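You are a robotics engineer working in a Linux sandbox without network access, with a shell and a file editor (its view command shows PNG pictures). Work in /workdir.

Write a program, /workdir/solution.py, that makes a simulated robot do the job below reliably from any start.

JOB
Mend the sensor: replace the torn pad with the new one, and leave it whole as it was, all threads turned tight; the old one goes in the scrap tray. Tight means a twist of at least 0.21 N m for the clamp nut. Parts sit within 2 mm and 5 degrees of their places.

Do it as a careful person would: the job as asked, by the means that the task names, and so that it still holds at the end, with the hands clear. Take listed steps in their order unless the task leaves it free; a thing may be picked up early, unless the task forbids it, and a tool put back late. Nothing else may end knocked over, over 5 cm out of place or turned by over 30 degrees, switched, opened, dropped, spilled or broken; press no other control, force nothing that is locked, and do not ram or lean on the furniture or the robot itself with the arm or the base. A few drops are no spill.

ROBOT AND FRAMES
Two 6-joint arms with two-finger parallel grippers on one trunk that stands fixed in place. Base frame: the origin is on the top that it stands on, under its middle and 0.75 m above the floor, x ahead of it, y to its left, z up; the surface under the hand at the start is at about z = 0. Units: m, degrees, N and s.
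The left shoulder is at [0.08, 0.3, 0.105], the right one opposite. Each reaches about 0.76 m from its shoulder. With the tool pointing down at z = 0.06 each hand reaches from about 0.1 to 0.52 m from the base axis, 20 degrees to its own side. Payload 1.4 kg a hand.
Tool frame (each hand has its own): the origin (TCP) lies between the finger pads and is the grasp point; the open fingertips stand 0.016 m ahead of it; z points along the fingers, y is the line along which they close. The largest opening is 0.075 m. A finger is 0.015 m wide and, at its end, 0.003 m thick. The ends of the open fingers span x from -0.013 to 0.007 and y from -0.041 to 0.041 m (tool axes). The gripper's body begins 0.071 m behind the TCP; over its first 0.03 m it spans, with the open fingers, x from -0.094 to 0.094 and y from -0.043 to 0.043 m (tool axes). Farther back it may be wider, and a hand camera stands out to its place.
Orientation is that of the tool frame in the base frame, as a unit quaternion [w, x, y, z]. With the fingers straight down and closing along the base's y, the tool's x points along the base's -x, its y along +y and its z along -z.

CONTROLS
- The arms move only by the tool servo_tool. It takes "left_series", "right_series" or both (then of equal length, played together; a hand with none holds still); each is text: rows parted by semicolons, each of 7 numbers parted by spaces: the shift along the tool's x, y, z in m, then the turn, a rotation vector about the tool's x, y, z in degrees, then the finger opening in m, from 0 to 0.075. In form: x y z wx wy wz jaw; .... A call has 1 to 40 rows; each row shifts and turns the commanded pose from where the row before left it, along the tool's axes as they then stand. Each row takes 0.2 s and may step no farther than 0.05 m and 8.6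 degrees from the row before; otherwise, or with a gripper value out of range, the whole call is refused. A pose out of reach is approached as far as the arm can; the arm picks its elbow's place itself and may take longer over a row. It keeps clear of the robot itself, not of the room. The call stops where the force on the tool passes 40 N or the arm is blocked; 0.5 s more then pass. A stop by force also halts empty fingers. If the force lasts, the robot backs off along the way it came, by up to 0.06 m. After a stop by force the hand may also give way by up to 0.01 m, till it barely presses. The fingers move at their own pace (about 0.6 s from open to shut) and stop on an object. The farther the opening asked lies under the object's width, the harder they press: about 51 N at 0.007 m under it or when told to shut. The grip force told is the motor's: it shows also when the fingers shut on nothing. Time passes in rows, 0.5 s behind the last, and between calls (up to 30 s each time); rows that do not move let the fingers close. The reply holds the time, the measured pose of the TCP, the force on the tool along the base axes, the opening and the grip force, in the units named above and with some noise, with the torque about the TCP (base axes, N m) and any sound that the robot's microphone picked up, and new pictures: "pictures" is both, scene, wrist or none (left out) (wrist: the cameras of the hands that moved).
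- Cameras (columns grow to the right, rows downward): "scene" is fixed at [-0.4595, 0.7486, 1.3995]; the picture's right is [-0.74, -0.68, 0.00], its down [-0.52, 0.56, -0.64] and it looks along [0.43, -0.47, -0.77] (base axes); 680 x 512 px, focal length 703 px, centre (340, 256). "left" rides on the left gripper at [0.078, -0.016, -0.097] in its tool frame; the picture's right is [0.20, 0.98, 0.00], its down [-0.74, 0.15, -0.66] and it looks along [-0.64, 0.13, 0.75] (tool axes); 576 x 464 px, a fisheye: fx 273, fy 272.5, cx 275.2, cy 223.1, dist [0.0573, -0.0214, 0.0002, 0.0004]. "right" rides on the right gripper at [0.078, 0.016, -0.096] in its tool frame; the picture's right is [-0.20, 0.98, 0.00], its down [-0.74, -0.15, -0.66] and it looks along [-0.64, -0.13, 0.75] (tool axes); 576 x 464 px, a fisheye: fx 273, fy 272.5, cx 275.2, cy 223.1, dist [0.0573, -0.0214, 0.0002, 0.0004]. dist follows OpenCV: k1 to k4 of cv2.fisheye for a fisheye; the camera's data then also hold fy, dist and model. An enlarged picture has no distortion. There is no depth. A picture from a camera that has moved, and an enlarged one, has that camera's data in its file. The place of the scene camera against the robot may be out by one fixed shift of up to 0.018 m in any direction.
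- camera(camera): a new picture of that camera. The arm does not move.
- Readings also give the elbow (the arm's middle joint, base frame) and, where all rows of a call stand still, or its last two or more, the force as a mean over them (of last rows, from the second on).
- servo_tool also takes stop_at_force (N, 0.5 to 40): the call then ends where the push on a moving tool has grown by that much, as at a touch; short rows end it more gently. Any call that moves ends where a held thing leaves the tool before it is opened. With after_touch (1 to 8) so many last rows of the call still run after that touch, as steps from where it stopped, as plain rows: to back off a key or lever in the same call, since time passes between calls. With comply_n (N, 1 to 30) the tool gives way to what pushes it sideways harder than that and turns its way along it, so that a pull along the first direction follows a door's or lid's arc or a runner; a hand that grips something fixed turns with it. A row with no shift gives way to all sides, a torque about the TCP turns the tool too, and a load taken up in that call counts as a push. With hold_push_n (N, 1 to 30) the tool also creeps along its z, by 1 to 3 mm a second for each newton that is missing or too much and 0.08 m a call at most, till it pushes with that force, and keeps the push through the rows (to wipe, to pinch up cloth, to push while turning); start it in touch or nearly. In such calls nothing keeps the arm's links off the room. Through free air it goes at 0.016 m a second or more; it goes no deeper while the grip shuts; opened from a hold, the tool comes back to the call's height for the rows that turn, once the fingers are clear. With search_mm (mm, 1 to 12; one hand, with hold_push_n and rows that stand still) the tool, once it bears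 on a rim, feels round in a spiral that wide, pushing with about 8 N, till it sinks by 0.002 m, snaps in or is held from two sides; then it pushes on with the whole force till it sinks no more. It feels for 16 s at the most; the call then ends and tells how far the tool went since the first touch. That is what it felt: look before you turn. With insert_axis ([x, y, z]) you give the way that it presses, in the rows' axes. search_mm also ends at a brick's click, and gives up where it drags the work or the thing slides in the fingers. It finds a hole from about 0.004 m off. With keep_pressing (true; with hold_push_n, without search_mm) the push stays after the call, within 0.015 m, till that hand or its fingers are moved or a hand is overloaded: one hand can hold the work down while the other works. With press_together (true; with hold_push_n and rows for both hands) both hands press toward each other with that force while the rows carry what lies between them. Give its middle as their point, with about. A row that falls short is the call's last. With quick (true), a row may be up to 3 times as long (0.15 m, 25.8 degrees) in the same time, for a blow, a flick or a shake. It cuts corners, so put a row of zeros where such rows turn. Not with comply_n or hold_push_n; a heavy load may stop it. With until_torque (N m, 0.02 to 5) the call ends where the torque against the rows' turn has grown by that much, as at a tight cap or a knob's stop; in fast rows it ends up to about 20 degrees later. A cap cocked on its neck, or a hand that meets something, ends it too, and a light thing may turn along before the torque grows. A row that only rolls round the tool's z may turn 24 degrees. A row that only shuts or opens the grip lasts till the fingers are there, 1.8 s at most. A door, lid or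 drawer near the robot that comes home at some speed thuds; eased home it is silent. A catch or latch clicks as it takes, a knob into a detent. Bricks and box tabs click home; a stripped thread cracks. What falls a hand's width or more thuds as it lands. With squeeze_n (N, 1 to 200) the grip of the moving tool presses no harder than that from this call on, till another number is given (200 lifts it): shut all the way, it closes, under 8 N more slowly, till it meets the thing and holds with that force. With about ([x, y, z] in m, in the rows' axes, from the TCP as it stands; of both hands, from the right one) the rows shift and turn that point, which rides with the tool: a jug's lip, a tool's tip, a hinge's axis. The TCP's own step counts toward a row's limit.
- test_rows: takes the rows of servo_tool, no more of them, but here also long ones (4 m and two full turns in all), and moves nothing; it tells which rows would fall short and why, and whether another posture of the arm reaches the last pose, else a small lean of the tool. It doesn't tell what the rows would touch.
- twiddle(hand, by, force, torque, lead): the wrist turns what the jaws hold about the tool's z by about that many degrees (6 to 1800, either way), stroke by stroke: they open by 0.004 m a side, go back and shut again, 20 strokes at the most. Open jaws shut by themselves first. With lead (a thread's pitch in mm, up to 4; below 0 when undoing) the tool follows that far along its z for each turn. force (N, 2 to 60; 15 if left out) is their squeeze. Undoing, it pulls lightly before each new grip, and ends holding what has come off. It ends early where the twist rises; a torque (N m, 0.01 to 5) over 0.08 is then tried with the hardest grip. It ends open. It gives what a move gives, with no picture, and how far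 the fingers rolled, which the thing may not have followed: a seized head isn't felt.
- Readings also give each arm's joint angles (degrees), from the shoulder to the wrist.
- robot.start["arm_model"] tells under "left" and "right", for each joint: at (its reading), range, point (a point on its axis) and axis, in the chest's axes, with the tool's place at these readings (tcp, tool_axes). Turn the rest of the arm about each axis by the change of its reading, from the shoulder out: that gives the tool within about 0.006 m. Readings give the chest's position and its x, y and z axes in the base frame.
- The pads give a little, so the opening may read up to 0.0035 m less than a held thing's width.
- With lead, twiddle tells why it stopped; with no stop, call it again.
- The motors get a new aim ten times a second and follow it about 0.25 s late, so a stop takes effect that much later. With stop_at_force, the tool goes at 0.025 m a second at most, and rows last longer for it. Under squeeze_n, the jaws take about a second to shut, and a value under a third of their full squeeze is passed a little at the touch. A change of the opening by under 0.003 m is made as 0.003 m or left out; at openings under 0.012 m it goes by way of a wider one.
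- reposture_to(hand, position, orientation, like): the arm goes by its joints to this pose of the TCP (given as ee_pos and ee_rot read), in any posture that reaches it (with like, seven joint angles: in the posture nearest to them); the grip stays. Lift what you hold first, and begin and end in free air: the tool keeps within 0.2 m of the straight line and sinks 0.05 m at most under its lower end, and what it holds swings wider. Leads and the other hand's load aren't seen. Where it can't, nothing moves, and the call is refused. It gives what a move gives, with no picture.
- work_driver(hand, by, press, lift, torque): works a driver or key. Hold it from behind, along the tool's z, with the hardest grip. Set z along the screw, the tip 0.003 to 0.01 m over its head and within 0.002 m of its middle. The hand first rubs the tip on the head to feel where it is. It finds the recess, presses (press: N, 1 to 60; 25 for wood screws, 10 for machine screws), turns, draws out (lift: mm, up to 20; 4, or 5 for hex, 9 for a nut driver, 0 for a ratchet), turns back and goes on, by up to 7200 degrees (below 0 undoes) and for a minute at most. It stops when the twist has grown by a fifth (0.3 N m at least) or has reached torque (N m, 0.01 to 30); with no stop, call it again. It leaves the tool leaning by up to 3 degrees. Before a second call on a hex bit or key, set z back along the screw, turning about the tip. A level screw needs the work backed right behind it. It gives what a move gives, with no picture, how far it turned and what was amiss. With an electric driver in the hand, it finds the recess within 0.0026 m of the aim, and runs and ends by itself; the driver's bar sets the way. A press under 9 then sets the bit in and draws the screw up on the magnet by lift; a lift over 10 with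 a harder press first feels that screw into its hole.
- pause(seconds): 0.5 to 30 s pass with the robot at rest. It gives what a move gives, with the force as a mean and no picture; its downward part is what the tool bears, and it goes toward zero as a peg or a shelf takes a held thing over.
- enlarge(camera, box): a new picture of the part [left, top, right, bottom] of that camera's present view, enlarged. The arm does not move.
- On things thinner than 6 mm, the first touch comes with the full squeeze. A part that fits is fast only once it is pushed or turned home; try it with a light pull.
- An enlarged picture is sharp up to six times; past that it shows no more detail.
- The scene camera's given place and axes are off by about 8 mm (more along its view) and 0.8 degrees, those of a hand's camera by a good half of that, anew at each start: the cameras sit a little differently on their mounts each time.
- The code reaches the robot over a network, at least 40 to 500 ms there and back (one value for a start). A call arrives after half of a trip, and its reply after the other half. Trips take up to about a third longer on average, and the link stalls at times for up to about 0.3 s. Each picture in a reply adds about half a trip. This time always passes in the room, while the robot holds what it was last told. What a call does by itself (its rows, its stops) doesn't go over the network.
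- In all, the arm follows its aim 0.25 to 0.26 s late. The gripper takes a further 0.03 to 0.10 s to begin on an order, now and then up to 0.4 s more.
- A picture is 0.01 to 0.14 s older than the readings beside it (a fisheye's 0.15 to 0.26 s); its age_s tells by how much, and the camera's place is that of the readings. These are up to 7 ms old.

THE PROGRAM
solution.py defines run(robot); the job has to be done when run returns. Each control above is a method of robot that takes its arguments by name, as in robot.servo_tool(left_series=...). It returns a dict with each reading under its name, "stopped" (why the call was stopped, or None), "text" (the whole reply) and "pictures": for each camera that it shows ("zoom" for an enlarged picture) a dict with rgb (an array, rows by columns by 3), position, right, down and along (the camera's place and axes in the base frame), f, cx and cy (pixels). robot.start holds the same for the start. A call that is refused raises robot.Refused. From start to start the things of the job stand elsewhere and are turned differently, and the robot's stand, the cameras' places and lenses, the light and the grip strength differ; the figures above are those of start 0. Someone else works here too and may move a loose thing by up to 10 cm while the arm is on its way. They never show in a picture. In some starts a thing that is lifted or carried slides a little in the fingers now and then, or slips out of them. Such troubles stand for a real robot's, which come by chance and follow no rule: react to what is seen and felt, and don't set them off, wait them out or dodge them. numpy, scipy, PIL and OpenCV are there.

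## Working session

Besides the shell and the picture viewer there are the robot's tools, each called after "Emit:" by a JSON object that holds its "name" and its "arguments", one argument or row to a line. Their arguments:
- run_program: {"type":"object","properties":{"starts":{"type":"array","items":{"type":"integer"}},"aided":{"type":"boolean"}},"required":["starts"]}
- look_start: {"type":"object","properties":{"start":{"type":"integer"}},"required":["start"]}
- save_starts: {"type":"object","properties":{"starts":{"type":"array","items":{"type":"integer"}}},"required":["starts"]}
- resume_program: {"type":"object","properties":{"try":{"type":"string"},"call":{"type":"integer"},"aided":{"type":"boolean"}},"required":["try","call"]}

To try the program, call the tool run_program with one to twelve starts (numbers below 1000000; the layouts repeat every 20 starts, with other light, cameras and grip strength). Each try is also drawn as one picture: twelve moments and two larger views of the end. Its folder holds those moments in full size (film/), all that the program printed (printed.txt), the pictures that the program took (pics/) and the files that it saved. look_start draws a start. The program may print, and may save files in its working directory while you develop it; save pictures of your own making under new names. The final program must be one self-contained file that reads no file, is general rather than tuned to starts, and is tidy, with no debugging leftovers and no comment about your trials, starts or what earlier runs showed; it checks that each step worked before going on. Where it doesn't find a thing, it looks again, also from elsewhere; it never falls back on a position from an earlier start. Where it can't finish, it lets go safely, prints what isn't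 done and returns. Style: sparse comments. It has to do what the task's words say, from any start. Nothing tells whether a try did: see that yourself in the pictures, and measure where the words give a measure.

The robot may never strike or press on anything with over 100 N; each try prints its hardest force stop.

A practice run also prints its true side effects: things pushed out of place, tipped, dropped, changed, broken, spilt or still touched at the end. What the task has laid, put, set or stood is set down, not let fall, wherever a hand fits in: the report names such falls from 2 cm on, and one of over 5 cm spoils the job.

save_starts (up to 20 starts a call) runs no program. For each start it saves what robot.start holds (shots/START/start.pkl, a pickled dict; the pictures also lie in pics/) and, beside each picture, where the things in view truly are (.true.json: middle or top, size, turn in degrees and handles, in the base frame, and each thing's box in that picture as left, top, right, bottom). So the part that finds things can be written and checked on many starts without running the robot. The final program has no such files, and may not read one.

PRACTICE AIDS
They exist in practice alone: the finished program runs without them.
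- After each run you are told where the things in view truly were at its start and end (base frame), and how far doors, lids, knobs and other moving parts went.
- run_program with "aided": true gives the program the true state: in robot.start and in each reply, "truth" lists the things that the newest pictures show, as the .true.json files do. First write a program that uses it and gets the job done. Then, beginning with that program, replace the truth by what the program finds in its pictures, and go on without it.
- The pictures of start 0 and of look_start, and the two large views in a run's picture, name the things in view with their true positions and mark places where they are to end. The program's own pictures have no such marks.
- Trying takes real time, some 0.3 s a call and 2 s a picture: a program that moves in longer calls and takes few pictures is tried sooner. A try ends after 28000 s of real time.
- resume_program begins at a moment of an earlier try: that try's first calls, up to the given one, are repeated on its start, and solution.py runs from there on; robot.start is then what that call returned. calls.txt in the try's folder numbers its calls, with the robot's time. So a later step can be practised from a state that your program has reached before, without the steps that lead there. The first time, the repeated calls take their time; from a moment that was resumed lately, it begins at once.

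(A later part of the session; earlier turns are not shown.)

```bash
cd /workdir; cat src/60_job.py
```

```text
# ---------------------------------------------------------------- the job

LOOKOUTS = [np.array([x, y, 0.0]) for x in (0.2, 0.36) for y in (0, 0.17, -0.17, 0.34, -0.34, 0.48, -0.48)]
GRID = np.moveaxis(np.mgrid[0:400, -440:440], 0, -1) * CELL
NUT_OPEN, NUT_LIGHT, NUT_FIRM = 0.046, 0.025, 0.018
FREE_TURNS, TIGHT = 5.7, 0.42


class Job:
    def __init__(self, robot):
        self.hands = [Hand(robot, name) for name in ('left', 'right')]
        self.frame, self.nuts, self.old, self.new = Frame(), [Nut(-1), Nut(1)], Pad(torn=True), Pad(torn=False)
        self.sensor, self.tray = Sensor(self.frame, self.nuts), Tray()
        self.things = [self.sensor, self.tray, self.frame, *self.nuts, self.old, self.new]
        self.bare, self.checked = np.zeros(GRID.shape[:2], bool), False

    def place(self, thing):
        return self.sensor.pose @ thing.seat if thing.seated else thing.pose

    def holder(self, part):
        return next((hand for hand in self.hands if hand.held is part), None)

    def lying(self, but=None):
        return [thing for thing in self.things
                if thing is not but and thing.pose is not None and not thing.seated and not self.holder(thing)]

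    @staticmethod
    def nearest(hands, T):
        return sorted(hands, key=lambda hand: np.linalg.norm(T[:2, 3] - hand.base))

    def go(self, hand, goal):
        for other in self.hands:
            if other is not hand:
                other.withdraw()
        hand.travel(goal, lambda T: self.floor(hand.held, T))

    def floor(self, part, T):
        """The least height for a travelling hand. A part is carried low, except over the sensor."""
        if part is None:
            return TRAVEL
        P = apply(inv(self.sensor.pose) @ T, np.vstack([apply(part.hold, part.shape.corners()), WRIST]))
        return T[2, 3] + (np.interp(BODY.distance(P[:, :2]), [0.035, 0.075], [0.084, 0.042]) - P[:, 2]).max()

    # ------------------------------------------------------------ looking

    def look(self, hand, thing=None, guess=None, doubt=0):
        picture = hand.look() if thing is None else hand.look(thing.middle(guess), thing.view + doubt * MM)
        if hand.held and hand.held is not thing:
            picture.block(apply(inv(hand.mount) @ hand.held.hold, hand.held.shape.corners()), 8)
        for part in self.lying() if thing is self.sensor else ():
            if isinstance(part, Part) and self.in_the_way(part):
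                picture.block(apply(inv(picture.pose) @ part.pose, part.shape.corners()), 8)
        if isinstance(thing, Part) and self.hidden(thing, guess, picture.pose):
            picture.block(apply(inv(picture.pose) @ self.sensor.pose, self.sensor.shape.corners()))
        return picture

    def hidden(self, part, T, camera):
        """The share of a part at T that lies behind the sensor for a camera."""
        P, eye = apply(inv(self.sensor.pose) @ T, part.shape.corners()), (inv(self.sensor.pose) @ camera)[:3, 3]
        return self.sensor.shape.hides(P, eye, -3 * MM).mean() if P[:, 2].mean() < 0.035 else 0.0

    def see(self, hand, thing, guess, doubt):
        picture = self.look(hand, thing, guess, doubt)
        return picture, thing.measure(picture, guess, doubt)

    def spot(self, hand, thing, guess, doubt):
        """The picture and the thing's pose in it, if it shows the thing at a likely place."""
        picture, T = self.see(hand, thing, guess, doubt)
        return (picture, T) if T is not None and self.is_likely(thing, picture.pose @ T) else None

    def survey(self, hand, view):
        """Take a wide picture and note where the table is bare."""
        self.go(hand, view)
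        picture = self.look(hand)
        if hand.sightings:
            plan = Plan(picture, 0.0)
            ij = ((plan.xy - GRID[0, 0]) / CELL).round().astype(int)
            known = plan.seen & ((ij >= 0) & (ij < self.bare.shape)).all(-1)
            self.bare[tuple(ij[known].T)] = plan.bare()[known]
        return picture

    def views(self, hand, point, height):
        """Poses that show a point from the front and from either side."""
        front = hand.viewpoint(point, height)
        return [front] + [T for T in (front @ pose(yaw=-75), front @ pose(yaw=75)) if self.ease(hand, T, lift=0.0) > 0]

    def search(self, thing, near, hands):
        """Look from one place after another, the nearest first."""
        for point in [near] + sorted(LOOKOUTS, key=lambda p: np.linalg.norm(p - near)):
            hand = self.nearest(hands, pose(point))[0]
            for view in self.views(hand, point, 0.14) if point is near and isinstance(thing, Part) else [hand.viewpoint(point)]:
                for guess in thing.candidates(self.survey(hand, view), self.sensor):
                    seen = self.spot(hand, thing, guess, thing.rough)
                    if seen and thing in self.nuts:
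                        seen = self.confirm(hand, thing, seen[0].pose @ seen[1])
                    if seen:
                        return hand, *seen
        raise Failed('the %s is nowhere to be seen' % thing.name)

    def confirm(self, hand, nut, T):
        """What seems to be a nut must show at the same place in a closer view of its face."""
        def worth(view):
            camera = view @ hand.mount
            return min(abs(unit((camera - T)[:3, 3]) @ T[:3, 2]), 0.6) - self.hidden(nut, T, camera)
        self.go(hand, max(self.views(hand, nut.middle(T), TRAVEL), key=worth))
        seen = self.spot(hand, nut, T, nut.rough)
        return seen if seen and np.linalg.norm(nut.middle(seen[0].pose @ seen[1]) - nut.middle(T)) < 0.016 else None

    def is_likely(self, thing, T):
        """Rule out the other nut, and pictures of a part, which seem to lie far off, afloat or under the table."""
        if not isinstance(thing, Part):
            return True
        if thing in self.nuts and (T[0, 3] > 0.48 or any(
                nut is not thing and np.linalg.norm((self.place(nut) - T)[:2, 3]) < 0.017 for nut in self.nuts)):
            return False
        P = apply(inv(self.sensor.pose) @ T, thing.shape.corners())
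        return -0.018 < P[:, 2].min() < (0.085 if PLATE.distance(P[:, :2]).min() < 0 else 0.03)

    def find(self, thing, near):
        hand, picture, T = self.search(thing, np.array([*near[:2], 0.0]), self.hands)
        thing.doubted = False
        if thing is self.sensor:
            return self.learn(hand, picture, T)
        thing.pose, thing.seated = picture.pose @ T, False
        if isinstance(thing, Part) and self.in_the_way(thing, 0.03):
            if np.linalg.norm((thing.pose - self.sensor.pose @ thing.seat)[:2, 3]) < 0.012:
                self.go(hand, hand.facing((*thing.pose[:2, 3], TRAVEL)))
            self.inspect(hand, thing)

    def learn(self, hand, picture, T):
        """Take in a sighting of the sensor: a small miss is the arm's, a large one means that it was moved."""
        known = self.sensor.pose
        if known is not None and (picture.pose @ T)[:3, 0] @ known[:3, 0] < 0:
            T = T @ pose(yaw=180)
        yaw = yaw_of(picture.pose @ T)
        seen = pose((*(picture.pose[:3, 3] - apply(pose(yaw=yaw), inv(T)[:3, 3]))[:2], 0), yaw=yaw)
        limit = 0.05 if not hand.sightings else 0.02 if len(hand.sightings) < 4 else 0.01
        if known is None or np.linalg.norm(difference(seen, known) * [1, 1, 0, 0, 0, 0.12]) > limit:
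            self.sensor.pose = seen
        hand.learn(picture, T, self.sensor.pose)
        return self.sensor.pose is known

    def sight(self, hand):
        """Correct the hand's pose by the sensor."""
        for doubt in (6, 20):
            picture, T = self.see(hand, self.sensor, self.sensor.pose, doubt)
            if T is not None and self.learn(hand, picture, T):
                return
            if T is not None:
                raise Retry('the sensor has been moved')
        self.sensor.doubted = True
        raise Retry('the sensor is not where it was')

    def locate(self, hand, thing, doubts=(8, 20)):
        """Measure a thing anew where it is thought to be; tells how far off that was."""
        guess = self.place(thing)
        for doubt in doubts:
            seen = self.spot(hand, thing, guess, doubt)
            if seen:
                thing.pose, thing.doubted = seen[0].pose @ seen[1], False
                return np.linalg.norm((thing.pose - guess)[:2, 3])
        thing.pose, thing.seated, thing.doubted = guess, False, True
        raise Retry('the %s is not where it was' % thing.name)

    def inspect(self, hand, part, slack=1.0):
        """Tell by sight whether a part is in its seat."""
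        self.sight(hand)
        self.locate(hand, part)
        part.seated = part.sits(inv(self.sensor.pose) @ part.pose, slack)
        return part.seated

    def check_hold(self, hand):
        """Measure how the part lies in the fingers."""
        part = hand.held
        for doubt in (4, 12):
            _, T = self.see(hand, part, hand.pose @ part.hold, doubt)
            if T is not None:
                part.hold = hand.mount @ T
                return True
        return False

    # ------------------------------------------------------------ planning

    def clearance(self, points, part):
        """The least sideways distance (mm) of points from the things that reach up to them, the part aside."""
        solids = [(thing.pose, thing.shape) for thing in self.lying(part) if thing is not self.sensor]
        solids += [(self.sensor.pose, solid) for solid in [PLATE] + self.sensor.model().solids]
        gaps = [1.0]
        for T, solid in solids:
            low = points[points[:, 2] < apply(T, solid.corners())[:, 2].max()]
            gaps += list(solid.distance(apply(inv(T), low)[:, :2]))
        return min(gaps) / MM

    def ease(self, hand, T, part=None, lift=0.02):
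        """How well the hand can work at a pose, in degrees left to its joints; below zero it cannot."""
        wrist = apply(T, WRIST) - [0, 0, 0.009]
        if wrist[:, 2].min() < 0 or np.hypot(*wrist[:, :2].T).min() < 0.05 or np.linalg.norm(T[:2, 3] - hand.base) > 0.62:
            return -1.0
        ease = min(hand.margin(T) - 3, hand.margin(lifted(T, lift)) + 1, 15)
        if ease <= 0 or wrist[:, 2].min() < 0.08 and self.clearance(wrist, part) < 10:
            return -1.0
        return ease / (1 + 20 * max((wrist[:, 0] - 0.39 - np.minimum(0.6 * wrist[:, 2], 0.05)).max(), 0))

    def ease_of_taking(self, hand, T, part, width):
        ease = self.ease(hand, T, part)
        if ease > 0 and not part.seated:
            fingers = np.vstack([on_finger(FINGER_HULL, side, width + 0.017) * MM for side in (-1, 1)])
            ease = min(ease, max(self.clearance(apply(T, fingers), part), 0.1))
            ease *= 1 - 0.95 * self.hidden(part, part.pose, lifted(T, 0.03) @ hand.mount)
        return ease

    def plan(self, part, hands, goals=()):
        """The best hand, tool pose and width for taking a part to one of the goals, or None."""
        best, choice = 0.0, None
        for grasp, width, worth in part.grasps():
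            for hand in self.nearest(hands, self.place(part)):
                if 15 * worth > best:
                    ease = self.ease_of_taking(hand, self.place(part) @ grasp, part, width)
                    if goals and ease * worth > best:
                        ease = min(ease, max(self.ease(hand, goal @ grasp, part) for goal in goals))
                    if ease * worth > best:
                        best, choice = ease * worth, (hand, self.place(part) @ grasp, width)
        return choice

    def choose(self, part):
        choice = self.plan(part, self.hands)
        if choice is None:
            raise Failed('the %s is out of reach' % part.name)
        return choice

    def best_goal(self, hand, goals):
        """Of the poses for the held part, the index of the one that suits the arm best, or None."""
        tools = [goal @ inv(hand.held.hold) for goal in goals]
        eases = [self.ease(hand, T) - abs(wrap(heading(T) - hand.azimuth(T))) / 1000 for T in tools]
        return int(np.argmax(eases)) if max(eases) > -0.5 else None

    def free_spot(self, hands, part):
        """The nearest bare place to the sensor where the hands can put a part and take it again."""
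        free = self.bare & (PLATE.distance(apply(inv(self.sensor.pose), np.dstack([GRID, 0 * self.bare]))[..., :2]) > 0.02)
        for thing in self.lying(part):
            free &= thing.shape.distance(apply(inv(thing.pose), np.dstack([GRID, 0 * self.bare]))[..., :2]) > 0.02
        room = cv2.distanceTransform(free.astype(np.uint8), cv2.DIST_L2, 5) * CELL - np.linalg.norm(part.shape.half)
        good = (room > 0.008) & (np.linalg.norm(GRID, axis=-1) > 0.18) & (GRID[..., 0] > 0.13) & (GRID[..., 0] < 0.37)
        for hand in hands:
            reach = np.linalg.norm(GRID - hand.base, axis=-1)
            good &= (reach > 0.17) & (reach < (0.34 if len(hands) == 1 else 0.43))
        cost = np.linalg.norm(GRID - self.sensor.pose[:2, 3], axis=-1) - 4 * np.minimum(room, 0.03)
        return GRID[good][cost[good].argmin()] if good.any() else None

    # ------------------------------------------------------------ handling

    def take(self, part, hand, goal, width):
        hand.jaw = width + 0.017
        for height in (0.045, 0.02):
            self.go(hand, lifted(goal, height))
            if part.seated:
                self.inspect(hand, part, 1.5)
            elif self.hidden(part, part.pose, hand.pose @ hand.mount) > 0.25:
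                self.sight(hand)
            else:
                self.locate(hand, part)
            goals = [self.place(part) @ grasp for grasp, across, _ in part.grasps() if across == width]
            shifts = [np.linalg.norm(difference(T, goal) * [1, 1, 0.5, 0.07, 0.07, 0.07]) for T in goals]
            if min(shifts) > 0.02:
                raise Retry('the %s lies otherwise than it did' % part.name)
            goal = goals[np.argmin(shifts)]
        hand.move(goal, 0.004, 1)
        hand.settle(goal, 0.8 * MM)
        hand.grip(width - part.squeeze * MM)
        if not hand.gripping or hand.width > width + 0.003:
            hand.grip(width + 0.017)
            part.pose, part.doubted = self.place(part), True
            raise Retry('the fingers did not close on the %s' % part.name)
        caught, part.hold = self.in_the_way(part), inv(hand.pose) @ self.place(part)
        hand.held, part.seated = part, False
        if caught and hand.feel(1, (part.entry + 3) * MM, 3 * MM):
            hand.wiggle(hand.aim, 1.5 * MM)
            if hand.feel(1, (part.entry + 3) * MM):
                raise Failed('the %s is stuck' % part.name)

    def fetch(self, part, hands, goals):
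        """Get a part into one of the hands that reaches one of the goals, by way of the other hand if need be."""
        hand = self.holder(part)
        if hand and (hand not in hands or self.best_goal(hand, goals) is None):
            self.park(hand, self.hands)
        if not self.holder(part):
< truncated lines 287-325 >
...  if goal is None or not hand.feel(-1, 0.035) or (hand.pose @ part.hold - goal)[2, 3] > 0.012:
            return False
        self.release(hand)
        self.locate(hand, part)
        return True

    def find_room(self, hand, hands, part):
        """Look for bare table where all of the given hands reach a part."""
        near = np.mean([hand.home[:2, 3] for hand in hands], 0)
        for point in sorted(LOOKOUTS, key=lambda p: np.linalg.norm(p[:2] - near))[:6]:
            spot = self.free_spot(hands, part)
            self.survey(hand, hand.viewpoint(point if spot is None else np.r_[spot, 0]))
            if spot is not None and self.free_spot(hands, part) is not None:
                return
        raise Failed('there is no room for the %s' % part.name)

    def park(self, hand, hands):
        part = hand.held
        for _ in range(4):
            if self.free_spot(hands, part) is None:
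                self.find_room(hand, hands, part)
            spot = self.free_spot(hands, part)
            if self.set_down(hand, (*spot, 0)):
                return
            self.bare[np.linalg.norm(GRID - spot, axis=-1) < 0.03] = False
        raise Failed('the %s could not be set down' % part.name)

    def insert(self, part, hands):
        """Bring a part into its seat and keep hold of it."""
        seats = [part.seat @ pose(yaw=turn) for turn in part.turns]
        hand = self.fetch(part, hands, [self.sensor.pose @ seat for seat in seats])
        best = self.best_goal(hand, [self.sensor.pose @ seat for seat in seats])
        if best is None:
            raise Retry('the %s lies badly in the fingers' % part.name)

        def tool(height):
            return lifted(self.sensor.pose @ seats[best], height * MM) @ inv(part.hold)

        def observe():
            if not self.check_hold(hand) or part.slant > part.most_slant:
                self.park(hand, [hand])
                raise Retry('the %s lies badly in the fingers' % part.name)
            self.sight(hand)
            return inv(self.sensor.pose) @ hand.pose @ part.hold

        for height in (STUD_TOP + 15 - part.seat[2, 3] / MM, part.entry + 7):
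            self.go(hand, tool(height))
            observe()
        for count in range(6):
            hand.close_in(tool(part.entry + 3.5))
            seen = observe()
            miss = apply(seen, part.shape.corners()) - apply(lifted(seats[best], (part.entry + 3.5) * MM), part.shape.corners())
            if abs(miss * [1, 1, 0.35]).max() < (0.45 + 0.08 * count) * MM:
                break
        lag = difference(hand.aim, hand.pose)
        for radius in (0, 1.6):
            if radius:
                hand.wiggle(displaced(tool(0), lag), radius * MM)
            hand.feel(-1, (part.entry + 8) * MM, 1.5 * MM)
            if part.is_in(observe()):
                return hand
        raise Retry('the %s does not go in' % part.name)

    # ------------------------------------------------------------ threads

    def over_nut(self, hand, nut, roll, rise=0.0):
        """The hand on a nut, with the fingertips above the pad."""
        height = max(nut.seat[2, 3] / MM + nut.tip, POCKET_FLOOR + PAD_HEIGHT + 2) + TIP + rise
        return hand.facing((*(self.sensor.pose @ nut.seat)[:2, 3], height * MM), roll)

    def swing(self, hand, nut):
        """The widest range through which the hand can roll on a nut."""
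        best, low = (0, 0), None
        for roll in range(-110, 111, 10):
            T = self.over_nut(hand, nut, roll)
            T[2, 3] = (THREAD_TOP + nut.tip + TIP) * MM
            if self.ease(hand, T, lift=0.0) <= 0:
                low = None
            elif low is None:
                low = roll
            elif roll - low > best[1] - best[0]:
                best = low, roll
        return best

    def hand_for(self, nut):
        hand = max(self.nearest(self.hands, self.sensor.pose @ nut.seat), key=lambda hand: np.ptp(self.swing(hand, nut)))
        if np.ptp(self.swing(hand, nut)) < 30:
            raise Failed('a clamp nut is out of reach')
        return hand

    def reach_nut(self, nut, hand, way):
        """Put the open fingers round a nut, ready to undo it (way 1) or do it up (-1)."""
        first, last = self.swing(hand, nut)[::way]
        hand.jaw = NUT_OPEN
        for roll in (last, (first + last) / 2, first):
            self.go(hand, self.over_nut(hand, nut, roll, 24))
            self.sight(hand)
        hand.move(self.over_nut(hand, nut, first), 0.004)

    def stroke(self, hand, nut, end):
        """Roll the hand round a nut; if it grips, it follows the thread."""
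        start = hand.aim
        roll = wrap(heading(start) - hand.azimuth(start))
        turns = (end - roll) / 360 * hand.gripping
        n, xy = int(abs(end - roll) / 12) + 1, self.place(nut)[:2, 3]
        done = np.minimum(np.arange(1, n + 2) / n, 1)
        if hand.gripping:
            rise = turns * THREAD_PITCH * MM * done
        else:
            rise = (self.over_nut(hand, nut, end, 3.5)[2, 3] - start[2, 3]) * np.minimum(6 * done, 1)
        nut.engaged = np.clip(nut.engaged - turns, 0.0, THREAD_TURNS)
        hand.follow([hand.facing((*xy, start[2, 3] + dz), roll + (end - roll) * k) for k, dz in zip(done, rise)], quick=True)

    def regrip(self, hand, nut, roll, jaw):
        if hand.gripping:
            hand.grip(NUT_OPEN)
            self.stroke(hand, nut, roll)
        self.sight(hand)
        hand.settle(self.over_nut(hand, nut, roll), 1.2 * MM, 2)
        hand.grip(jaw)
        if not 0.0255 < hand.width < 0.03:
            hand.grip(NUT_OPEN)
            nut.pose, nut.doubted = self.place(nut), True
            raise Retry('the fingers did not close on a clamp nut')

    def comes_off(self, hand, nut):
        """Pull lightly on a nut. If it is free, it stays in the hand."""
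        aim, nut.pose, nut.hold = hand.aim, self.place(nut), inv(hand.pose) @ self.place(nut)
        if hand.feel(1, 0.007):
            hand.follow([aim, aim])
            return False
        hand.held, nut.seated, nut.engaged = nut, False, 0.0
        return True

    def undo(self, nut, hand):
        first, last = self.swing(hand, nut)
        self.reach_nut(nut, hand, 1)
        nut.tight = False
        for count in range(int(12 * 360 / (last - first))):
            self.regrip(hand, nut, first, NUT_LIGHT if count else NUT_FIRM)
            self.stroke(hand, nut, last)
            if nut.engaged < 0.2 and self.comes_off(hand, nut):
                return
        raise Failed('a clamp nut does not come off')

    def start_thread(self, nut, hand):
        """Turn a nut back on its stud and then forward, and try whether it has caught."""
        for roll in self.swing(hand, nut)[::-1]:
            self.stroke(hand, nut, roll)
        if self.comes_off(hand, nut):
            raise Retry('a clamp nut did not catch its thread')

    def do_up(self, nut, hand):
        """Run a nut down with a light grip, then tighten it in small steps with a firm one."""
        last, first = self.swing(hand, nut)
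        while nut.engaged < FREE_TURNS - 0.05:
            self.regrip(hand, nut, first, NUT_LIGHT)
            self.stroke(hand, nut, max(last, first - (FREE_TURNS - nut.engaged) * 360))
            if hand.torque[2] > np.median(hand.roll_drag) + 0.2 and len(hand.roll_drag) > 3:
                break
            hand.roll_drag.append(hand.torque[2])
        for _ in range(int(720 / (first - last)) + 1):
            self.regrip(hand, nut, first, NUT_FIRM)
            roll, twisting = first, 0.0
            while roll > last and twisting < TIGHT:
                roll -= 4 if twisting > 0.1 else 10
                self.stroke(hand, nut, roll)
                twisting = hand.torque[2] - np.median(hand.roll_drag)
            if twisting >= TIGHT:
                return
        raise Failed('a clamp nut does not get tight')

    # ------------------------------------------------------------ steps

    def wake(self, hand):
        """Tell how the hand's camera sits, and how the arm's readings err."""
        for point in sorted(LOOKOUTS, key=lambda p: np.linalg.norm(p[:2] - hand.base))[:5]:
            if hand.find_fingers():
                break
            self.go(hand, hand.viewpoint(point))
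        else:
            raise Failed('the %s camera does not show the fingers' % hand.name)
        between = np.r_[np.mean([hand.base for hand in self.hands], 0) + [0.2, 0], 0]
        self.learn(*self.search(self.sensor, between if self.sensor.pose is None else self.sensor.pose[:3, 3], [hand]))
        for roll in (-55, 55):
            self.go(hand, hand.viewpoint(self.sensor.middle(self.sensor.pose), 0.135) @ pose(yaw=roll))
            self.sight(hand)

    def prepare(self):
        for hand in self.hands:
            hand.withdraw()
        for hand in self.hands:
            if len(hand.sightings) < 3:
                self.wake(hand)
        for thing, hand in ((self.tray, self.hands[1]), (self.new, self.hands[0])):
            if thing.pose is None:
                self.find(thing, hand.base + [0.27, 0])

    def in_the_way(self, part, margin=0.003):
        if part.seated or self.holder(part):
            return True
        return PLATE.distance(apply(inv(self.sensor.pose) @ part.pose, part.shape.corners())[:, :2]).min() < margin

    def remove(self, part):
        if not self.holder(part):
            screwed = part.seated and part in self.nuts
            hand = self.hand_for(part) if screwed else self.choose(part)[0]
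            self.find_room(hand, [hand], part)
            if screwed:
                self.undo(part, hand)
        hand = self.lift(part)
        self.park(hand, [hand])

    def scrapped(self):
        return not (self.old.seated or self.holder(self.old)) and \
            self.tray.shape.distance(apply(inv(self.tray.pose), self.old.pose[:3, 3])[:2]) < -0.022

    def scrap(self):
        goals = [self.tray.pose @ pose((0, 0, TRAY_FLOOR * MM), yaw=yaw) for yaw in range(0, 360, 45)]
        hand = self.fetch(self.old, self.hands, goals)
        self.hover(hand, (*self.tray.pose[:2, 3], TRAY_FLOOR * MM), 0.038)
        if self.locate(hand, self.tray) > 0.025:
            raise Retry('the tray has been moved')
        if not self.set_down(hand, (*self.tray.pose[:2, 3], TRAY_FLOOR * MM)):
            raise Retry('the torn pad did not get down to the floor of the tray')
        self.check_tray()

    def check_tray(self):
        hand = self.nearest(self.hands, self.tray.pose)[0]
        self.go(hand, hand.viewpoint(self.tray.pose[:3, 3] * [1, 1, 0], TRAVEL))
        self.locate(hand, self.tray)
        self.locate(hand, self.old)

    def fit(self, part):
        hand = self.insert(part, self.hands)
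        self.release(hand)
        part.seated = part.doubted = True
        if not self.inspect(hand, part):
            raise Retry('the %s is not in its seat' % part.name)

    def stand_up(self, nut):
        hand = self.holder(nut) or self.choose(nut)[0]
        self.find_room(hand, [hand], nut)
        self.park(self.lift(nut), [hand])

    def fasten(self, nut):
        hand = self.hand_for(nut)
        if nut.seated:
            self.reach_nut(nut, hand, -1)
            self.regrip(hand, nut, self.swing(hand, nut)[1], NUT_LIGHT)
        else:
            nut.engaged = 0.0
            self.insert(nut, [hand])
            hand.held, nut.seated = None, True
        if nut.engaged < 0.7:
            self.start_thread(nut, hand)
        self.do_up(nut, hand)
        hand.nudge([0, 0, 0, 0, 0, difference(hand.pose, hand.aim)[5]])
        hand.grip(NUT_OPEN)
        hand.move(lifted(hand.aim, 0.024), 0.005)
        nut.engaged = THREAD_TURNS
        if not self.inspect(hand, nut):
            raise Failed('a clamp nut jammed before it was down')
        nut.tight = True

    def check(self):
        """Look the finished work over."""
        self.check_tray()
        hand = self.nearest(self.hands, self.sensor.pose)[0]
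        self.go(hand, hand.viewpoint(self.sensor.middle(self.sensor.pose), 0.125))
        self.inspect(hand, self.new, 1.5)
        self.checked = True

    def pending(self):
        """The steps that are left, in their order."""
        if self.new.pose is None:
            return [('find the parts and mend the sensor', self.prepare)]
        above = [] if self.new.seated and self.frame.seated else self.nuts if self.new.seated else [*self.nuts, self.frame]
        steps = [('take off the ' + part.name, self.remove, part) for part in above if self.in_the_way(part)]
        steps += [('put the torn pad in the tray', self.scrap)] * (not self.scrapped())
        steps += [('fit the ' + part.name, self.fit, part) for part in (self.new, self.frame) if not part.seated or part in above]
        for nut in self.nuts:
            steps += [('stand the %s up' % nut.name, self.stand_up, nut)] * nut.tipped
            steps += [('tighten the ' + nut.name, self.fasten, nut)] * (not nut.tight or bool(above))
        self.checked &= not steps
        return steps + [('check the work', self.check)] * (not self.checked)

    def recover(self):
        """Free the fingers of a nut that is on its stud, and find what has gone astray."""
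        for hand in self.hands:
            if hand.gripping and not hand.held:
                hand.grip(min(hand.width + 0.018, OPEN))
        for thing in self.things:
            if thing.doubted:
                self.find(thing, thing.pose[:2, 3])

    def leave(self):
        """Lay down what is still held and take the hands away."""
        for hand in self.hands:
            for action in (lambda: hand.held and self.park(hand, [hand]),
                           lambda: hand.held and hand.feel(-1, 0.2, 4 * MM) and self.release(hand),
                           lambda: hand.held or hand.grip(min(max(hand.jaw, hand.width + 0.018 * hand.gripping), OPEN)),
                           hand.withdraw):
                try:
                    action()
                except (Failed, Retry) as trouble:
                    print('While leaving:', trouble)

    def mend(self):
        tries = Counter()
        try:
            while self.pending():
                try:
                    self.recover()
                    for words, step, *things in self.pending()[:1]:
                        tries[words] += 1
                        if tries[words] > 14:
                            raise Failed('a step went wrong again and again')
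                        step(*things)
                except Retry as trouble:
                    print('Looking again:', trouble)
                    tries[None] += 1
                    if tries[None] > 40:
                        raise Failed('too much went wrong')
            print('The sensor is mended.')
        except Failed as trouble:
            print('Gave up: %s. Not done: %s.' % (trouble, ', '.join(step[0] for step in self.pending())))
        self.leave()


def run(robot):
    Job(robot).mend()
```

```bash
cd /workdir; cat src/50_things.py
```

```text
# ---------------------------------------------------------------- the things

class Thing:
    """Found roughly by a template on a plan view, then exactly by its edges. Its origin is at its foot.

    levels are the heights at which it may stand, rough is how far off the template may be (mm).
    """
    levels, yaws, rough, view, enough = (0,), range(0, 180, 6), 22, 0.075, (0.62, 35)
    pose, seated, doubted = None, False, False

    def __init__(self, name, shape):
        self.name, self.shape = name, shape

    def middle(self, T):
        return apply(T, [0, 0, self.shape.top * 0.7])

    def candidates(self, picture, sensor):
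        found = []
        for level in self.levels:
            plan = Plan(picture, level * MM + self.shape.top)
            found += [(score, lifted(T, -self.shape.top))
                      for score, T in plan.peaks(self.feature(plan), self.template, self.yaws)]
        return self.distinct(picture, found)

    def distinct(self, picture, found):
        """Of scored poses, the best four that lie apart in the picture."""
        kept = []
        for _, T in sorted(found, key=lambda item: -item[0]):
            ray = unit(self.middle(T) - picture.pose[:3, 3])
            if len(kept) < 4 and all(np.linalg.norm(ray - other) > 0.04 for _, other in kept):
                kept.append((T, ray))
        return [T for T, _ in kept]

    def measure(self, picture, guess, doubt):
        """The pose in the camera's frame, or None. doubt tells how far off the guess may be (mm)."""
        best = self.match(picture, guess, doubt)
        return best.T if best.quality > self.enough[0] and best.count > self.enough[1] else None

    def match(self, picture, guess, doubt):
        T, model = inv(picture.pose) @ guess, self.model()
        pixels = doubt * MM * picture.f[0] / np.linalg.norm(T[:3, 3])
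        reaches = [reach for reach in (24, 12) if reach < 1.5 * pixels] + [6, 3, 2]
        prior = spread(doubt, doubt, doubt / 3, doubt / 2)
        best = Match(picture, model, T, prior, reaches)
        for a in range(45, 360, 90):
            if best.quality < 0.85 or doubt > 10:
                start = T @ pose(apply(pose(yaw=a), [0.6 * doubt * MM, 0, 0]))
                best = max(best, Match(picture, model, start, prior, reaches), key=lambda m: m.count)
        while 0 < best.quality < 0.92:
            again = Match(picture, model, best.T, prior, reaches[-3:])
            if again.count < best.count + 3:
                break
            best = again
        return best


class Tray(Thing):
    view = 0.13

    def __init__(self):
        super().__init__('scrap tray', Prism(140, 110, 8, 0, 25))

    def feature(self, plan):
        return plan.red()

    def template(self, xy):
        gap = self.shape.distance(xy) / MM
        return gap < -2, (gap > 4) & (gap < 15)

    def measure(self, picture, guess, doubt):
        plan = Plan(picture, self.shape.top * 0.6)
        score, T = max(plan.peaks(plan.red(), self.template, self.yaws, 0.4), key=lambda item: item[0], default=(0, None))
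        return inv(picture.pose) @ lifted(T, -plan.height) if score > 0.45 else None


class Part(Thing):
    """A thing that is handled. grips maps the hand's turn on it to its width there.

    tip is the fingertips' height over its foot, squeeze how far under its width the jaws are sent,
    entry how far it sinks once it meets its seat (all mm). turns are the ways round that it fits.
    """
    levels, turns, leans, most_slant = (0, 15, 50), (0, 180), (0, -8, 8, -15, 15, -22, 22), 30

    def __init__(self, name, shape, seat, seated=True):
        super().__init__(name, shape)
        self.seat, self.seated, self.hold = pose(np.array(seat) * MM), seated, None

    def grasps(self):
        """Poses of the tool on the part, each with the part's width there and a worth."""
        for lean in self.leans:
            for turn, width in self.grips.items():
                tips = pose((0, 0, (self.tip + 6 * abs(np.sin(lean * DEG))) * MM), yaw=turn) @ pitched(lean)
                yield tips @ DOWN @ pose((0, 0, -TIP * MM)), width * MM, 1 / (1 + abs(lean) / 12) / width

    @property
    def slant(self):
        """The angle between the held part's axis and the hand's."""
        return tilt_of(DOWN @ self.hold)

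    def lies(self):
        """The ways in which the held part may be set down on the origin, the best first."""
        yield pose()

    def is_in(self, T):
        """Whether a held part, at a pose in the sensor's frame, has passed the rim of its seat."""
        return self.sits(T)

    def sits(self, T, slack=1.0):
        """Whether a pose in the sensor's frame is that of the part in its seat."""
        miss = (T - self.seat)[:3, 3] / MM
        return max(np.hypot(*miss[:2]) / 3, abs(miss[2]) / 2.3, tilt_of(T) / 3, abs(wrap(yaw_of(T), 180)) / 5) < slack


class Frame(Part):
    grips, tip, squeeze, entry = {0: 54, 180: 54}, 1.5, 4.0, STUD_TOP - BODY_TOP

    def __init__(self):
        super().__init__('clamp frame', Prism(120, 54, 3, 0, FRAME_HEIGHT), (0, 0, BODY_TOP))

    def model(self):
        return frame_model()

    def feature(self, plan):
        return plan.blue()

    def template(self, xy):
        gap, window = self.shape.distance(xy) / MM, Prism(42, 32, 0, 0, 0).distance(xy) / MM
        return (gap < -1) & (window > 1), (gap > 4) & (gap < 12) | (window < -3)


class Nut(Part):
    """engaged counts its turns on the stud."""
    grips, tip, squeeze, entry = dict.fromkeys(range(0, 360, 30), 27.5), 3.0, 3.5, STUD_TOP - THREAD_TOP
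    turns, leans, most_slant, rough, view = range(0, 360, 30), (0,), 7, 12, 0.06
    rests = [pose(), pitched(180)] + [pose(yaw=yaw) @ pitched(tilt) for tilt in (39, 90) for yaw in range(0, 360, 20)]

    def __init__(self, side):
        super().__init__('clamp nut', disc(28, 0, NUT_HEIGHT), (side * STUD_X, 0, FRAME_TOP))
        self.tight = False

    @property
    def engaged(self):
        return (THREAD_TOP - self.seat[2, 3] / MM) / THREAD_PITCH

    @engaged.setter
    def engaged(self, turns):
        self.seat[2, 3] = (THREAD_TOP - turns * THREAD_PITCH) * MM

    def is_in(self, T):
        return self.sits(T) and T[2, 3] < (THREAD_TOP + 1.4) * MM

    def sits(self, T, slack=1.0):
        miss = (T - self.seat)[:3, 3] / MM
        return max(np.hypot(*miss[:2]), abs(miss[2]) * 0.8, tilt_of(T) / 5) < 2.5 * slack

    def model(self):
        return nut_model()

    def outlines(self, picture, height, centre, radius):
        return Plan(picture, height).outlines(self.model(), self.rests, self.middle(pose()), centre[:2], radius)

    def candidates(self, picture, sensor):
        on_top = self.outlines(picture, (FRAME_TOP + 12) * MM, sensor.pose[:3, 3], 0.075)
        return self.distinct(picture, on_top + self.outlines(picture, 0.018, picture.pose[:3, 3], 0.28))

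    def measure(self, picture, guess, doubt):
        """Less is asked of a match that bears out a close guess."""
        match = self.match(picture, guess, doubt)
        T = picture.pose @ match.T
        expected = doubt < self.rough and np.linalg.norm(self.middle(T) - self.middle(guess)) < 0.01 and tilt_of(inv(guess) @ T) < 20
        return match.T if match.quality > (0.52 if expected else 0.67) and match.count > 50 else None

    def match(self, picture, guess, doubt):
        """A loose nut may lie otherwise than guessed. Its turn about its own axis stays that of the guess."""
        def better(best, middle, turns, reaches):
            starts = [inv(picture.pose) @ pose(middle) @ turn @ pose(-self.middle(pose())) for turn in turns]
            others = sorted((Match(picture, self.model(), T, spread(6, 6, 6, 1), reaches) for T in starts), key=lambda m: m.score)
            others += [Match(picture, self.model(), other.T, spread(4, 4, 10, 1), (8, 5, 3, 2)) for other in others[-5:]]
            return max([best] + others, key=lambda m: m.score + 0.01 * (m is best))

        best, middle = super().match(picture, guess, doubt), self.middle(guess)
        if self.seated:
            return best
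        if best.score < 0.7:
            found = sorted(self.outlines(picture, middle[2], middle, 0.012 + doubt * MM), key=lambda item: item[0])
            middle = np.mean([self.middle(T) for _, T in found[-6:]] or [middle], 0)
            best = better(best, middle, self.rests, (24, 16, 8, 2))
        best = better(best, self.middle(picture.pose @ best.T), self.rests if best.score < 0.7 else self.rests[:2], (16, 8, 4, 2))
        best.T = best.T @ pose(yaw=-yaw_of(inv(guess) @ picture.pose @ best.T))
        return best

    @property
    def tipped(self):
        return not self.seated and tilt_of(self.pose) > 20

    def grasps(self):
        """A nut that has tipped over is taken with the hand leaning toward its top."""
        if not self.tipped:
            yield from super().grasps()
            return
        middle, tilt = self.middle(self.pose), tilt_of(self.pose)
        height = (middle[2] - apply(self.pose, self.shape.corners())[:, 2].min()) / MM
        for yaw in range(0, 360, 20) if tilt > 150 else [np.arctan2(self.pose[1, 2], self.pose[0, 2]) / DEG]:
            for lean in range(38, 33 if tilt > 150 else -12, -3):
                depth = min((height - 2 - 6 * abs(np.sin(lean * DEG))) / np.cos(lean * DEG), 7)
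                for turn in (0, 180):
                    T = pose(middle, yaw=yaw) @ pitched(lean) @ pose(yaw=turn) @ DOWN @ pose((0, 0, (depth - TIP) * MM))
                    yield inv(self.pose) @ T, self.grips[0] * MM, np.exp(-abs(tilt - lean) / 25)

    def lies(self):
        """What the hand cannot set upright, it sets down less tipped than it was."""
        for tilt in range(0, int(min(self.slant, 108)) + 1, 3):
            for way in {tilt, -tilt}:
                T = pose(R=(inv(self.hold) @ pitched(way) @ self.hold)[:3, :3])
                if tilt_of(T @ inv(self.hold) @ DOWN) < 41:
                    yield pose((*-self.middle(T)[:2], -apply(T, self.shape.corners())[:, 2].min())) @ T


class Pad(Part):
    grips, tip, squeeze, entry = {0: 30, 90: 40, 180: 30, 270: 40}, 9.0, 3.2, BODY_TOP - POCKET_FLOOR
    rough, view = 50, 0.038

    def __init__(self, torn):
        super().__init__('torn pad' if torn else 'new pad', Prism(50, 40, 0, 0, PAD_HEIGHT), (0, 0, POCKET_FLOOR), torn)
        self.torn = torn

    def candidates(self, picture, sensor):
        """Places that tile the view: the dots show only in an enlarged picture."""
        ahead = pose((*picture.pose[:2, 3], 0), yaw=np.arctan2(picture.pose[1, 2], picture.pose[0, 2]) / DEG)
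        return [ahead @ pose((x, y, 0.008)) for x in (0.11, 0.0) for y in (0, -0.12, 0.12)]

    def measure(self, picture, guess, doubt):
        near = inv(picture.pose) @ guess
        for T in pads_in(picture, guess[2, 3] + PAD_HEIGHT * MM, near if doubt < 5 else None):
            place = picture.pose @ T
            if self.is_torn(picture, T) == self.torn and tilt_of(place) < 40 and abs(place[2, 3] - guess[2, 3]) < 0.06:
                return T if T[:3, 0] @ near[:3, 0] > 0 else T @ pose(yaw=180)
        return None

    @staticmethod
    def is_torn(picture, T):
        """A tear shows between the dots as a streak that is darker than both its sides."""
        ij = np.moveaxis(np.mgrid[-1.5:2, -2.5:2.6:0.2], 0, -1)
        P = np.dstack([ij * DOT_PITCH, np.full(ij.shape[:2], PAD_HEIGHT)]) * MM
        shade = np.log(picture.sample(picture.project(apply(T, P))).mean(-1) + 10)
        return np.median((np.minimum(shade[:, :-8], shade[:, 8:]) - shade[:, 4:-4]).max(1)) > 0.3


class Sensor(Thing):
    view, enough = 0.09, (0.47, 80)

    def __init__(self, frame, nuts):
        super().__init__('sensor', Prism(120, 54, 3, 0, FRAME_TOP))
        self.frame, self.nuts = frame, nuts

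    def model(self):
        model = base_model(bare=not self.frame.seated) + Model([], [Prism(40, 30, 3, BODY_TOP, POCKET_FLOOR + PAD_HEIGHT)])
        if self.frame.seated:
            model += frame_model(BODY_TOP, 0.4, holes=False)
        for nut in self.nuts:
            x = nut.seat[0, 3] / MM
            if not nut.seated:
                model += stud_model(FRAME_TOP if self.frame.seated else BODY_TOP, x)
            elif abs(nut.engaged - THREAD_TURNS) < 0.01:
                model += nut_model(FRAME_TOP, x)
            else:
                model += Model([], [disc(29, FRAME_TOP, THREAD_TOP + NUT_HEIGHT, (x, 0))])
        return model

    def feature(self, plan):
        return plan.blue() if self.frame.seated else plan.dark()

    def template(self, xy):
        if self.frame.seated:
            return self.frame.template(xy)
        gap = self.shape.distance(xy) / MM
        return (gap < -3) & (abs(xy[..., 0]) > 0.027), (gap > 10) & (gap < 22)
```

```bash
cd /workdir; sed -n 280,330p src/60_job.py; cat dev/full.py dev/harness.py; cat dev/lg.sh dev/sum.sh; ls runs
```

```text
    def fetch(self, part, hands, goals):
        """Get a part into one of the hands that reaches one of the goals, by way of the other hand if need be."""
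        hand = self.holder(part)
        if hand and (hand not in hands or self.best_goal(hand, goals) is None):
            self.park(hand, self.hands)
        if not self.holder(part):
            choice = self.plan(part, hands, goals)
            if choice is None:
                self.park(self.lift(part), self.hands)
                choice = self.plan(part, hands, goals)
            if choice is None:
                raise Failed('no hand can bring the %s to its place' % part.name)
            self.take(part, *choice)
        return self.holder(part)

    def lift(self, part):
        if not self.holder(part):
            self.take(part, *self.choose(part))
        return self.holder(part)

    def release(self, hand):
        part, hand.held = hand.held, None
        part.pose = hand.pose @ part.hold
        hand.relax()
        hand.grip(min(hand.width + 0.018, OPEN))
        hand.move(lifted(hand.aim, 0.028), 0.005)

    def hover(self, hand, point, height):
        """Bring the held part over a point, turned as suits the arm. Gives the pose for it there, or None."""
        for lie in hand.held.lies():
            goals = [pose(point, yaw=yaw) @ lie for yaw in range(0, 360, 30)]
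            best = self.best_goal(hand, goals)
            if best is not None:
                self.go(hand, lifted(goals[best], height) @ inv(hand.held.hold))
                return goals[best]
        return None

    def set_down(self, hand, point):
        """Lower the held part by touch; tells whether it came to rest at the point's height."""
        part = hand.held
        if self.hover(hand, point, 0.038) is None:
            return False
        self.check_hold(hand)
        goal = self.hover(hand, point, 0.016)
        if goal is None or not hand.feel(-1, 0.035) or (hand.pose @ part.hold - goal)[2, 3] > 0.012:
            return False
        self.release(hand)
        self.locate(hand, part)
        return True

"""Dev only: runs sol.Job with tracing."""
import sol, functools, time, cv2, numpy as np
from dbg import *
R=[None]; D=[0]; LAST=[]; N=[0]
def name(a):
    if isinstance(a,(sol.Thing,sol.Hand)): return a.name+(('+' if a.seat[0,3]>0 else '-') if isinstance(a,sol.Nut) else '')
    if isinstance(a,np.ndarray) and a.shape==(4,4): return '[%.1f %.1f %.1f y%.1f t%.1f]'%(*a[:3,3]*1000,yaw_of(a),tilt_of(a))
    if isinstance(a,np.ndarray): return str(a.round(3))
    if isinstance(a,(list,tuple)): return '('+','.join(name(x) for x in a[:3])+')' if len(a)<4 else '(..)'
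    if isinstance(a,(float,np.floating)): return '%.4g'%a
    if isinstance(a,sol.Picture): return 'pic'
    return str(a)
def log(*a): print('%4d %6.1f'%(R[0].n,R[0].clock),' '*D[0]+' '.join(str(x) for x in a))
def st(h): return 'at %s lag %s w %.1f F %s M %s'%(name(h.pose@DOWN),sx(difference(h.aim,h.pose)).round(1),h.width*1000,h.force,h.torque)
def trace(cls,n,before=True,after=None):
    f=getattr(cls,n)
    @functools.wraps(f)
    def g(self,*a,**k):
        if before: log(n,*[name(x) for x in a])
        D[0]+=1
        try: r=f(self,*a,**k)
        finally: D[0]-=1
        if after: log(n,*([] if before else [name(x) for x in a]),'->',name(r) if r is not None else '',after(self,a,r))
        return r
    setattr(cls,n,g)
for n in 'find take park set_down insert undo do_up start_thread wake remove scrap fit fasten leave release find_room check'.split():
    if hasattr(sol.Job,n): trace(sol.Job,n)
for n in 'plan inspect comes_off hand_for'.split(): trace(sol.Job,n,False,lambda s,a,r:'')
trace(sol.Job,'stroke',False,lambda s,a,r:'eng %.2f '%a[1].engaged+st(a[0]))
for n in 'feel settle wiggle close_in'.split(): trace(sol.Hand,n,False,lambda s,a,r:st(s))
trace(sol.Hand,'find_fingers',False,lambda s,a,r:show(inv(s.given_mount)@s.mount))
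_grip=sol.Hand.grip
def grip(s,jaw):
    _grip(s,jaw)
    if s.gripping: log('grip %.1f'%(jaw*1000),st(s))
sol.Hand.grip=grip
_init=sol.Match.__init__
def init(s,*a,**k): _init(s,*a,**k); LAST.append(s)
sol.Match.__init__=init
_see=sol.Job.see
def see(s,hand,thing,guess,doubt):
    LAST.clear(); t=time.process_time(); pic,T=_see(s,hand,thing,guess,doubt)
    m=max(LAST,key=lambda m:m.count) if LAST else None
    mid=pose((0,0,thing.shape.top))
    log('see',hand.name[0],name(thing),doubt,'q %.2f n %d'%(m.quality,m.count) if m else '','NONE' if T is None else 'innov %s'%show(inv(guess@mid)@pic.pose@T@mid).round(1),'' if T is None else name(pic.pose@T),'cpu %.1f'%(time.process_time()-t))
    im=draw(m) if m else pic.rgb.astype(np.uint8).copy()
    if not m and T is not None:
        for u in pic.project(apply(T,thing.shape.corners()[:len(thing.shape.corners())//2])): cv2.circle(im,tuple(u.round().astype(int).tolist()),2,(0,255,0),-1)
    cv2.imwrite('s%04d.jpg'%R[0].n,im[...,::-1],[cv2.IMWRITE_JPEG_QUALITY,85])
    return pic,T
sol.Job.see=see
def run(robot):
    R[0]=robot; sol.run(robot); log('END')
"""Dev only: wraps the robot, logs every call and reply, sends prints to a file; can replay an earlier log."""
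import pickle, sys, time, traceback, cv2, numpy as np, contextlib
def pack(r):
    o=dict(r); o['pictures']={}
    for k,p in (r.get('pictures') or {}).items():
        q=dict(p); q['rgb']=cv2.imencode('.png',np.ascontiguousarray(p['rgb']),[cv2.IMWRITE_PNG_COMPRESSION,1])[1]; o['pictures'][k]=q
    return o
def load(d):
    out=[]
    with open(d+'/log.pkl','rb') as f:
        while True:
            try: n,kw,r=pickle.load(f)
            except EOFError: break
            for p in r.get('pictures',{}).values(): p['rgb']=cv2.imdecode(p['rgb'],1)
            out.append((n,kw,r))
    return out
class Ended(BaseException): pass
class Proxy:
    def __init__(s,robot,script=()):
        s._r=robot; s._script=script; s.start=script[0][2] if script else robot.start
        s.Refused=robot.Refused if robot else ValueError; s._f=open('log.pkl','wb') if robot else None; s.n=0; s.clock=0
        s._log('start',{},s.start)
    def _log(s,n,kw,r):
        if s._f: pickle.dump((n,kw,pack(r)),s._f); s._f.flush()
    def __getattr__(s,n):
        def g(**kw):
            if s.n+1<len(s._script):
                name,_,r=s._script[s.n+1]
                assert name==n,'replay differs at call %d: %s for %s'%(s.n+1,n,name)
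                if s.n+2==len(s._script): print('--- live from here')
            elif s._r is None: raise Ended
            else: r=getattr(s._r,n)(**kw)
            s.n+=1; s.clock=r.get('clock',s.clock); s._log(n,kw,r); return r
        return g
def go(robot,fn,replay=None,upto=None):
    with open('out.txt','w',buffering=1) as f, contextlib.redirect_stdout(f):
        t=time.time()
        try: fn(Proxy(robot,load('/workdir/runs/'+replay)[:upto+1] if replay else ()))
        except Exception: traceback.print_exc(file=f); print('CRASH',file=sys.stderr)
        print('real %.0f s'%(time.time()-t))
#!/bin/bash
# lg.sh RUN FROM TO : log lines between two call numbers
awk -v a=${2:-0} -v b=${3:-99999} '{ if ($1+0>0 || $1=="0") n=$1+0; if (n>=a && n<=b) print }' /workdir/runs/$1/out.txt | sed 's/  */ /g; s/\[ /[/g; s/ cpu 0\.[0-4]$//' | cut -c1-${W:-170}
#!/bin/bash
for r in "$@"; do echo "== $r"; /workdir/dev/lg.sh $r | grep -v -E '^ ?[0-9]+ [0-9.]+ (stroke|grip|settle|see |feel|hand_for|plan|release|set_down|find_|wake|inspect|park|undo|comes_off|insert|start_thread|do_up|take|remove|scrap|leave|find scrap|find new pad \[0.33)' | sed 's/ -> at.*//; s/clamp //g; s/^ *\([0-9]*\) [0-9.]* /\1 /' | cut -c1-150| awk '{printf "%s; ", $0} END {print ""}'; done
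002_start1
003_start1
004_start1
004_start19
005_start16
006_start4
007_start1
008_start1
009_start1
010_start1
011_start1
012_start1
013_start1
013_start10
014_start1
014_start10
014_start4
014_start8
015_start4
016_start4
017_start11
017_start12
017_start21
017_start24
017_start28
017_start6
018_start0
018_start13
018_start14
018_start15
018_start16
018_start17
018_start19
018_start2
018_start3
018_start5
018_start7
018_start9
019_start1
019_start10
019_start18
019_start4
019_start6
019_start8
020_start1
020_start13
020_start15
020_start4
020_start6
020_start8
021_start1
021_start10
021_start13
021_start15
021_start4
021_start8
```

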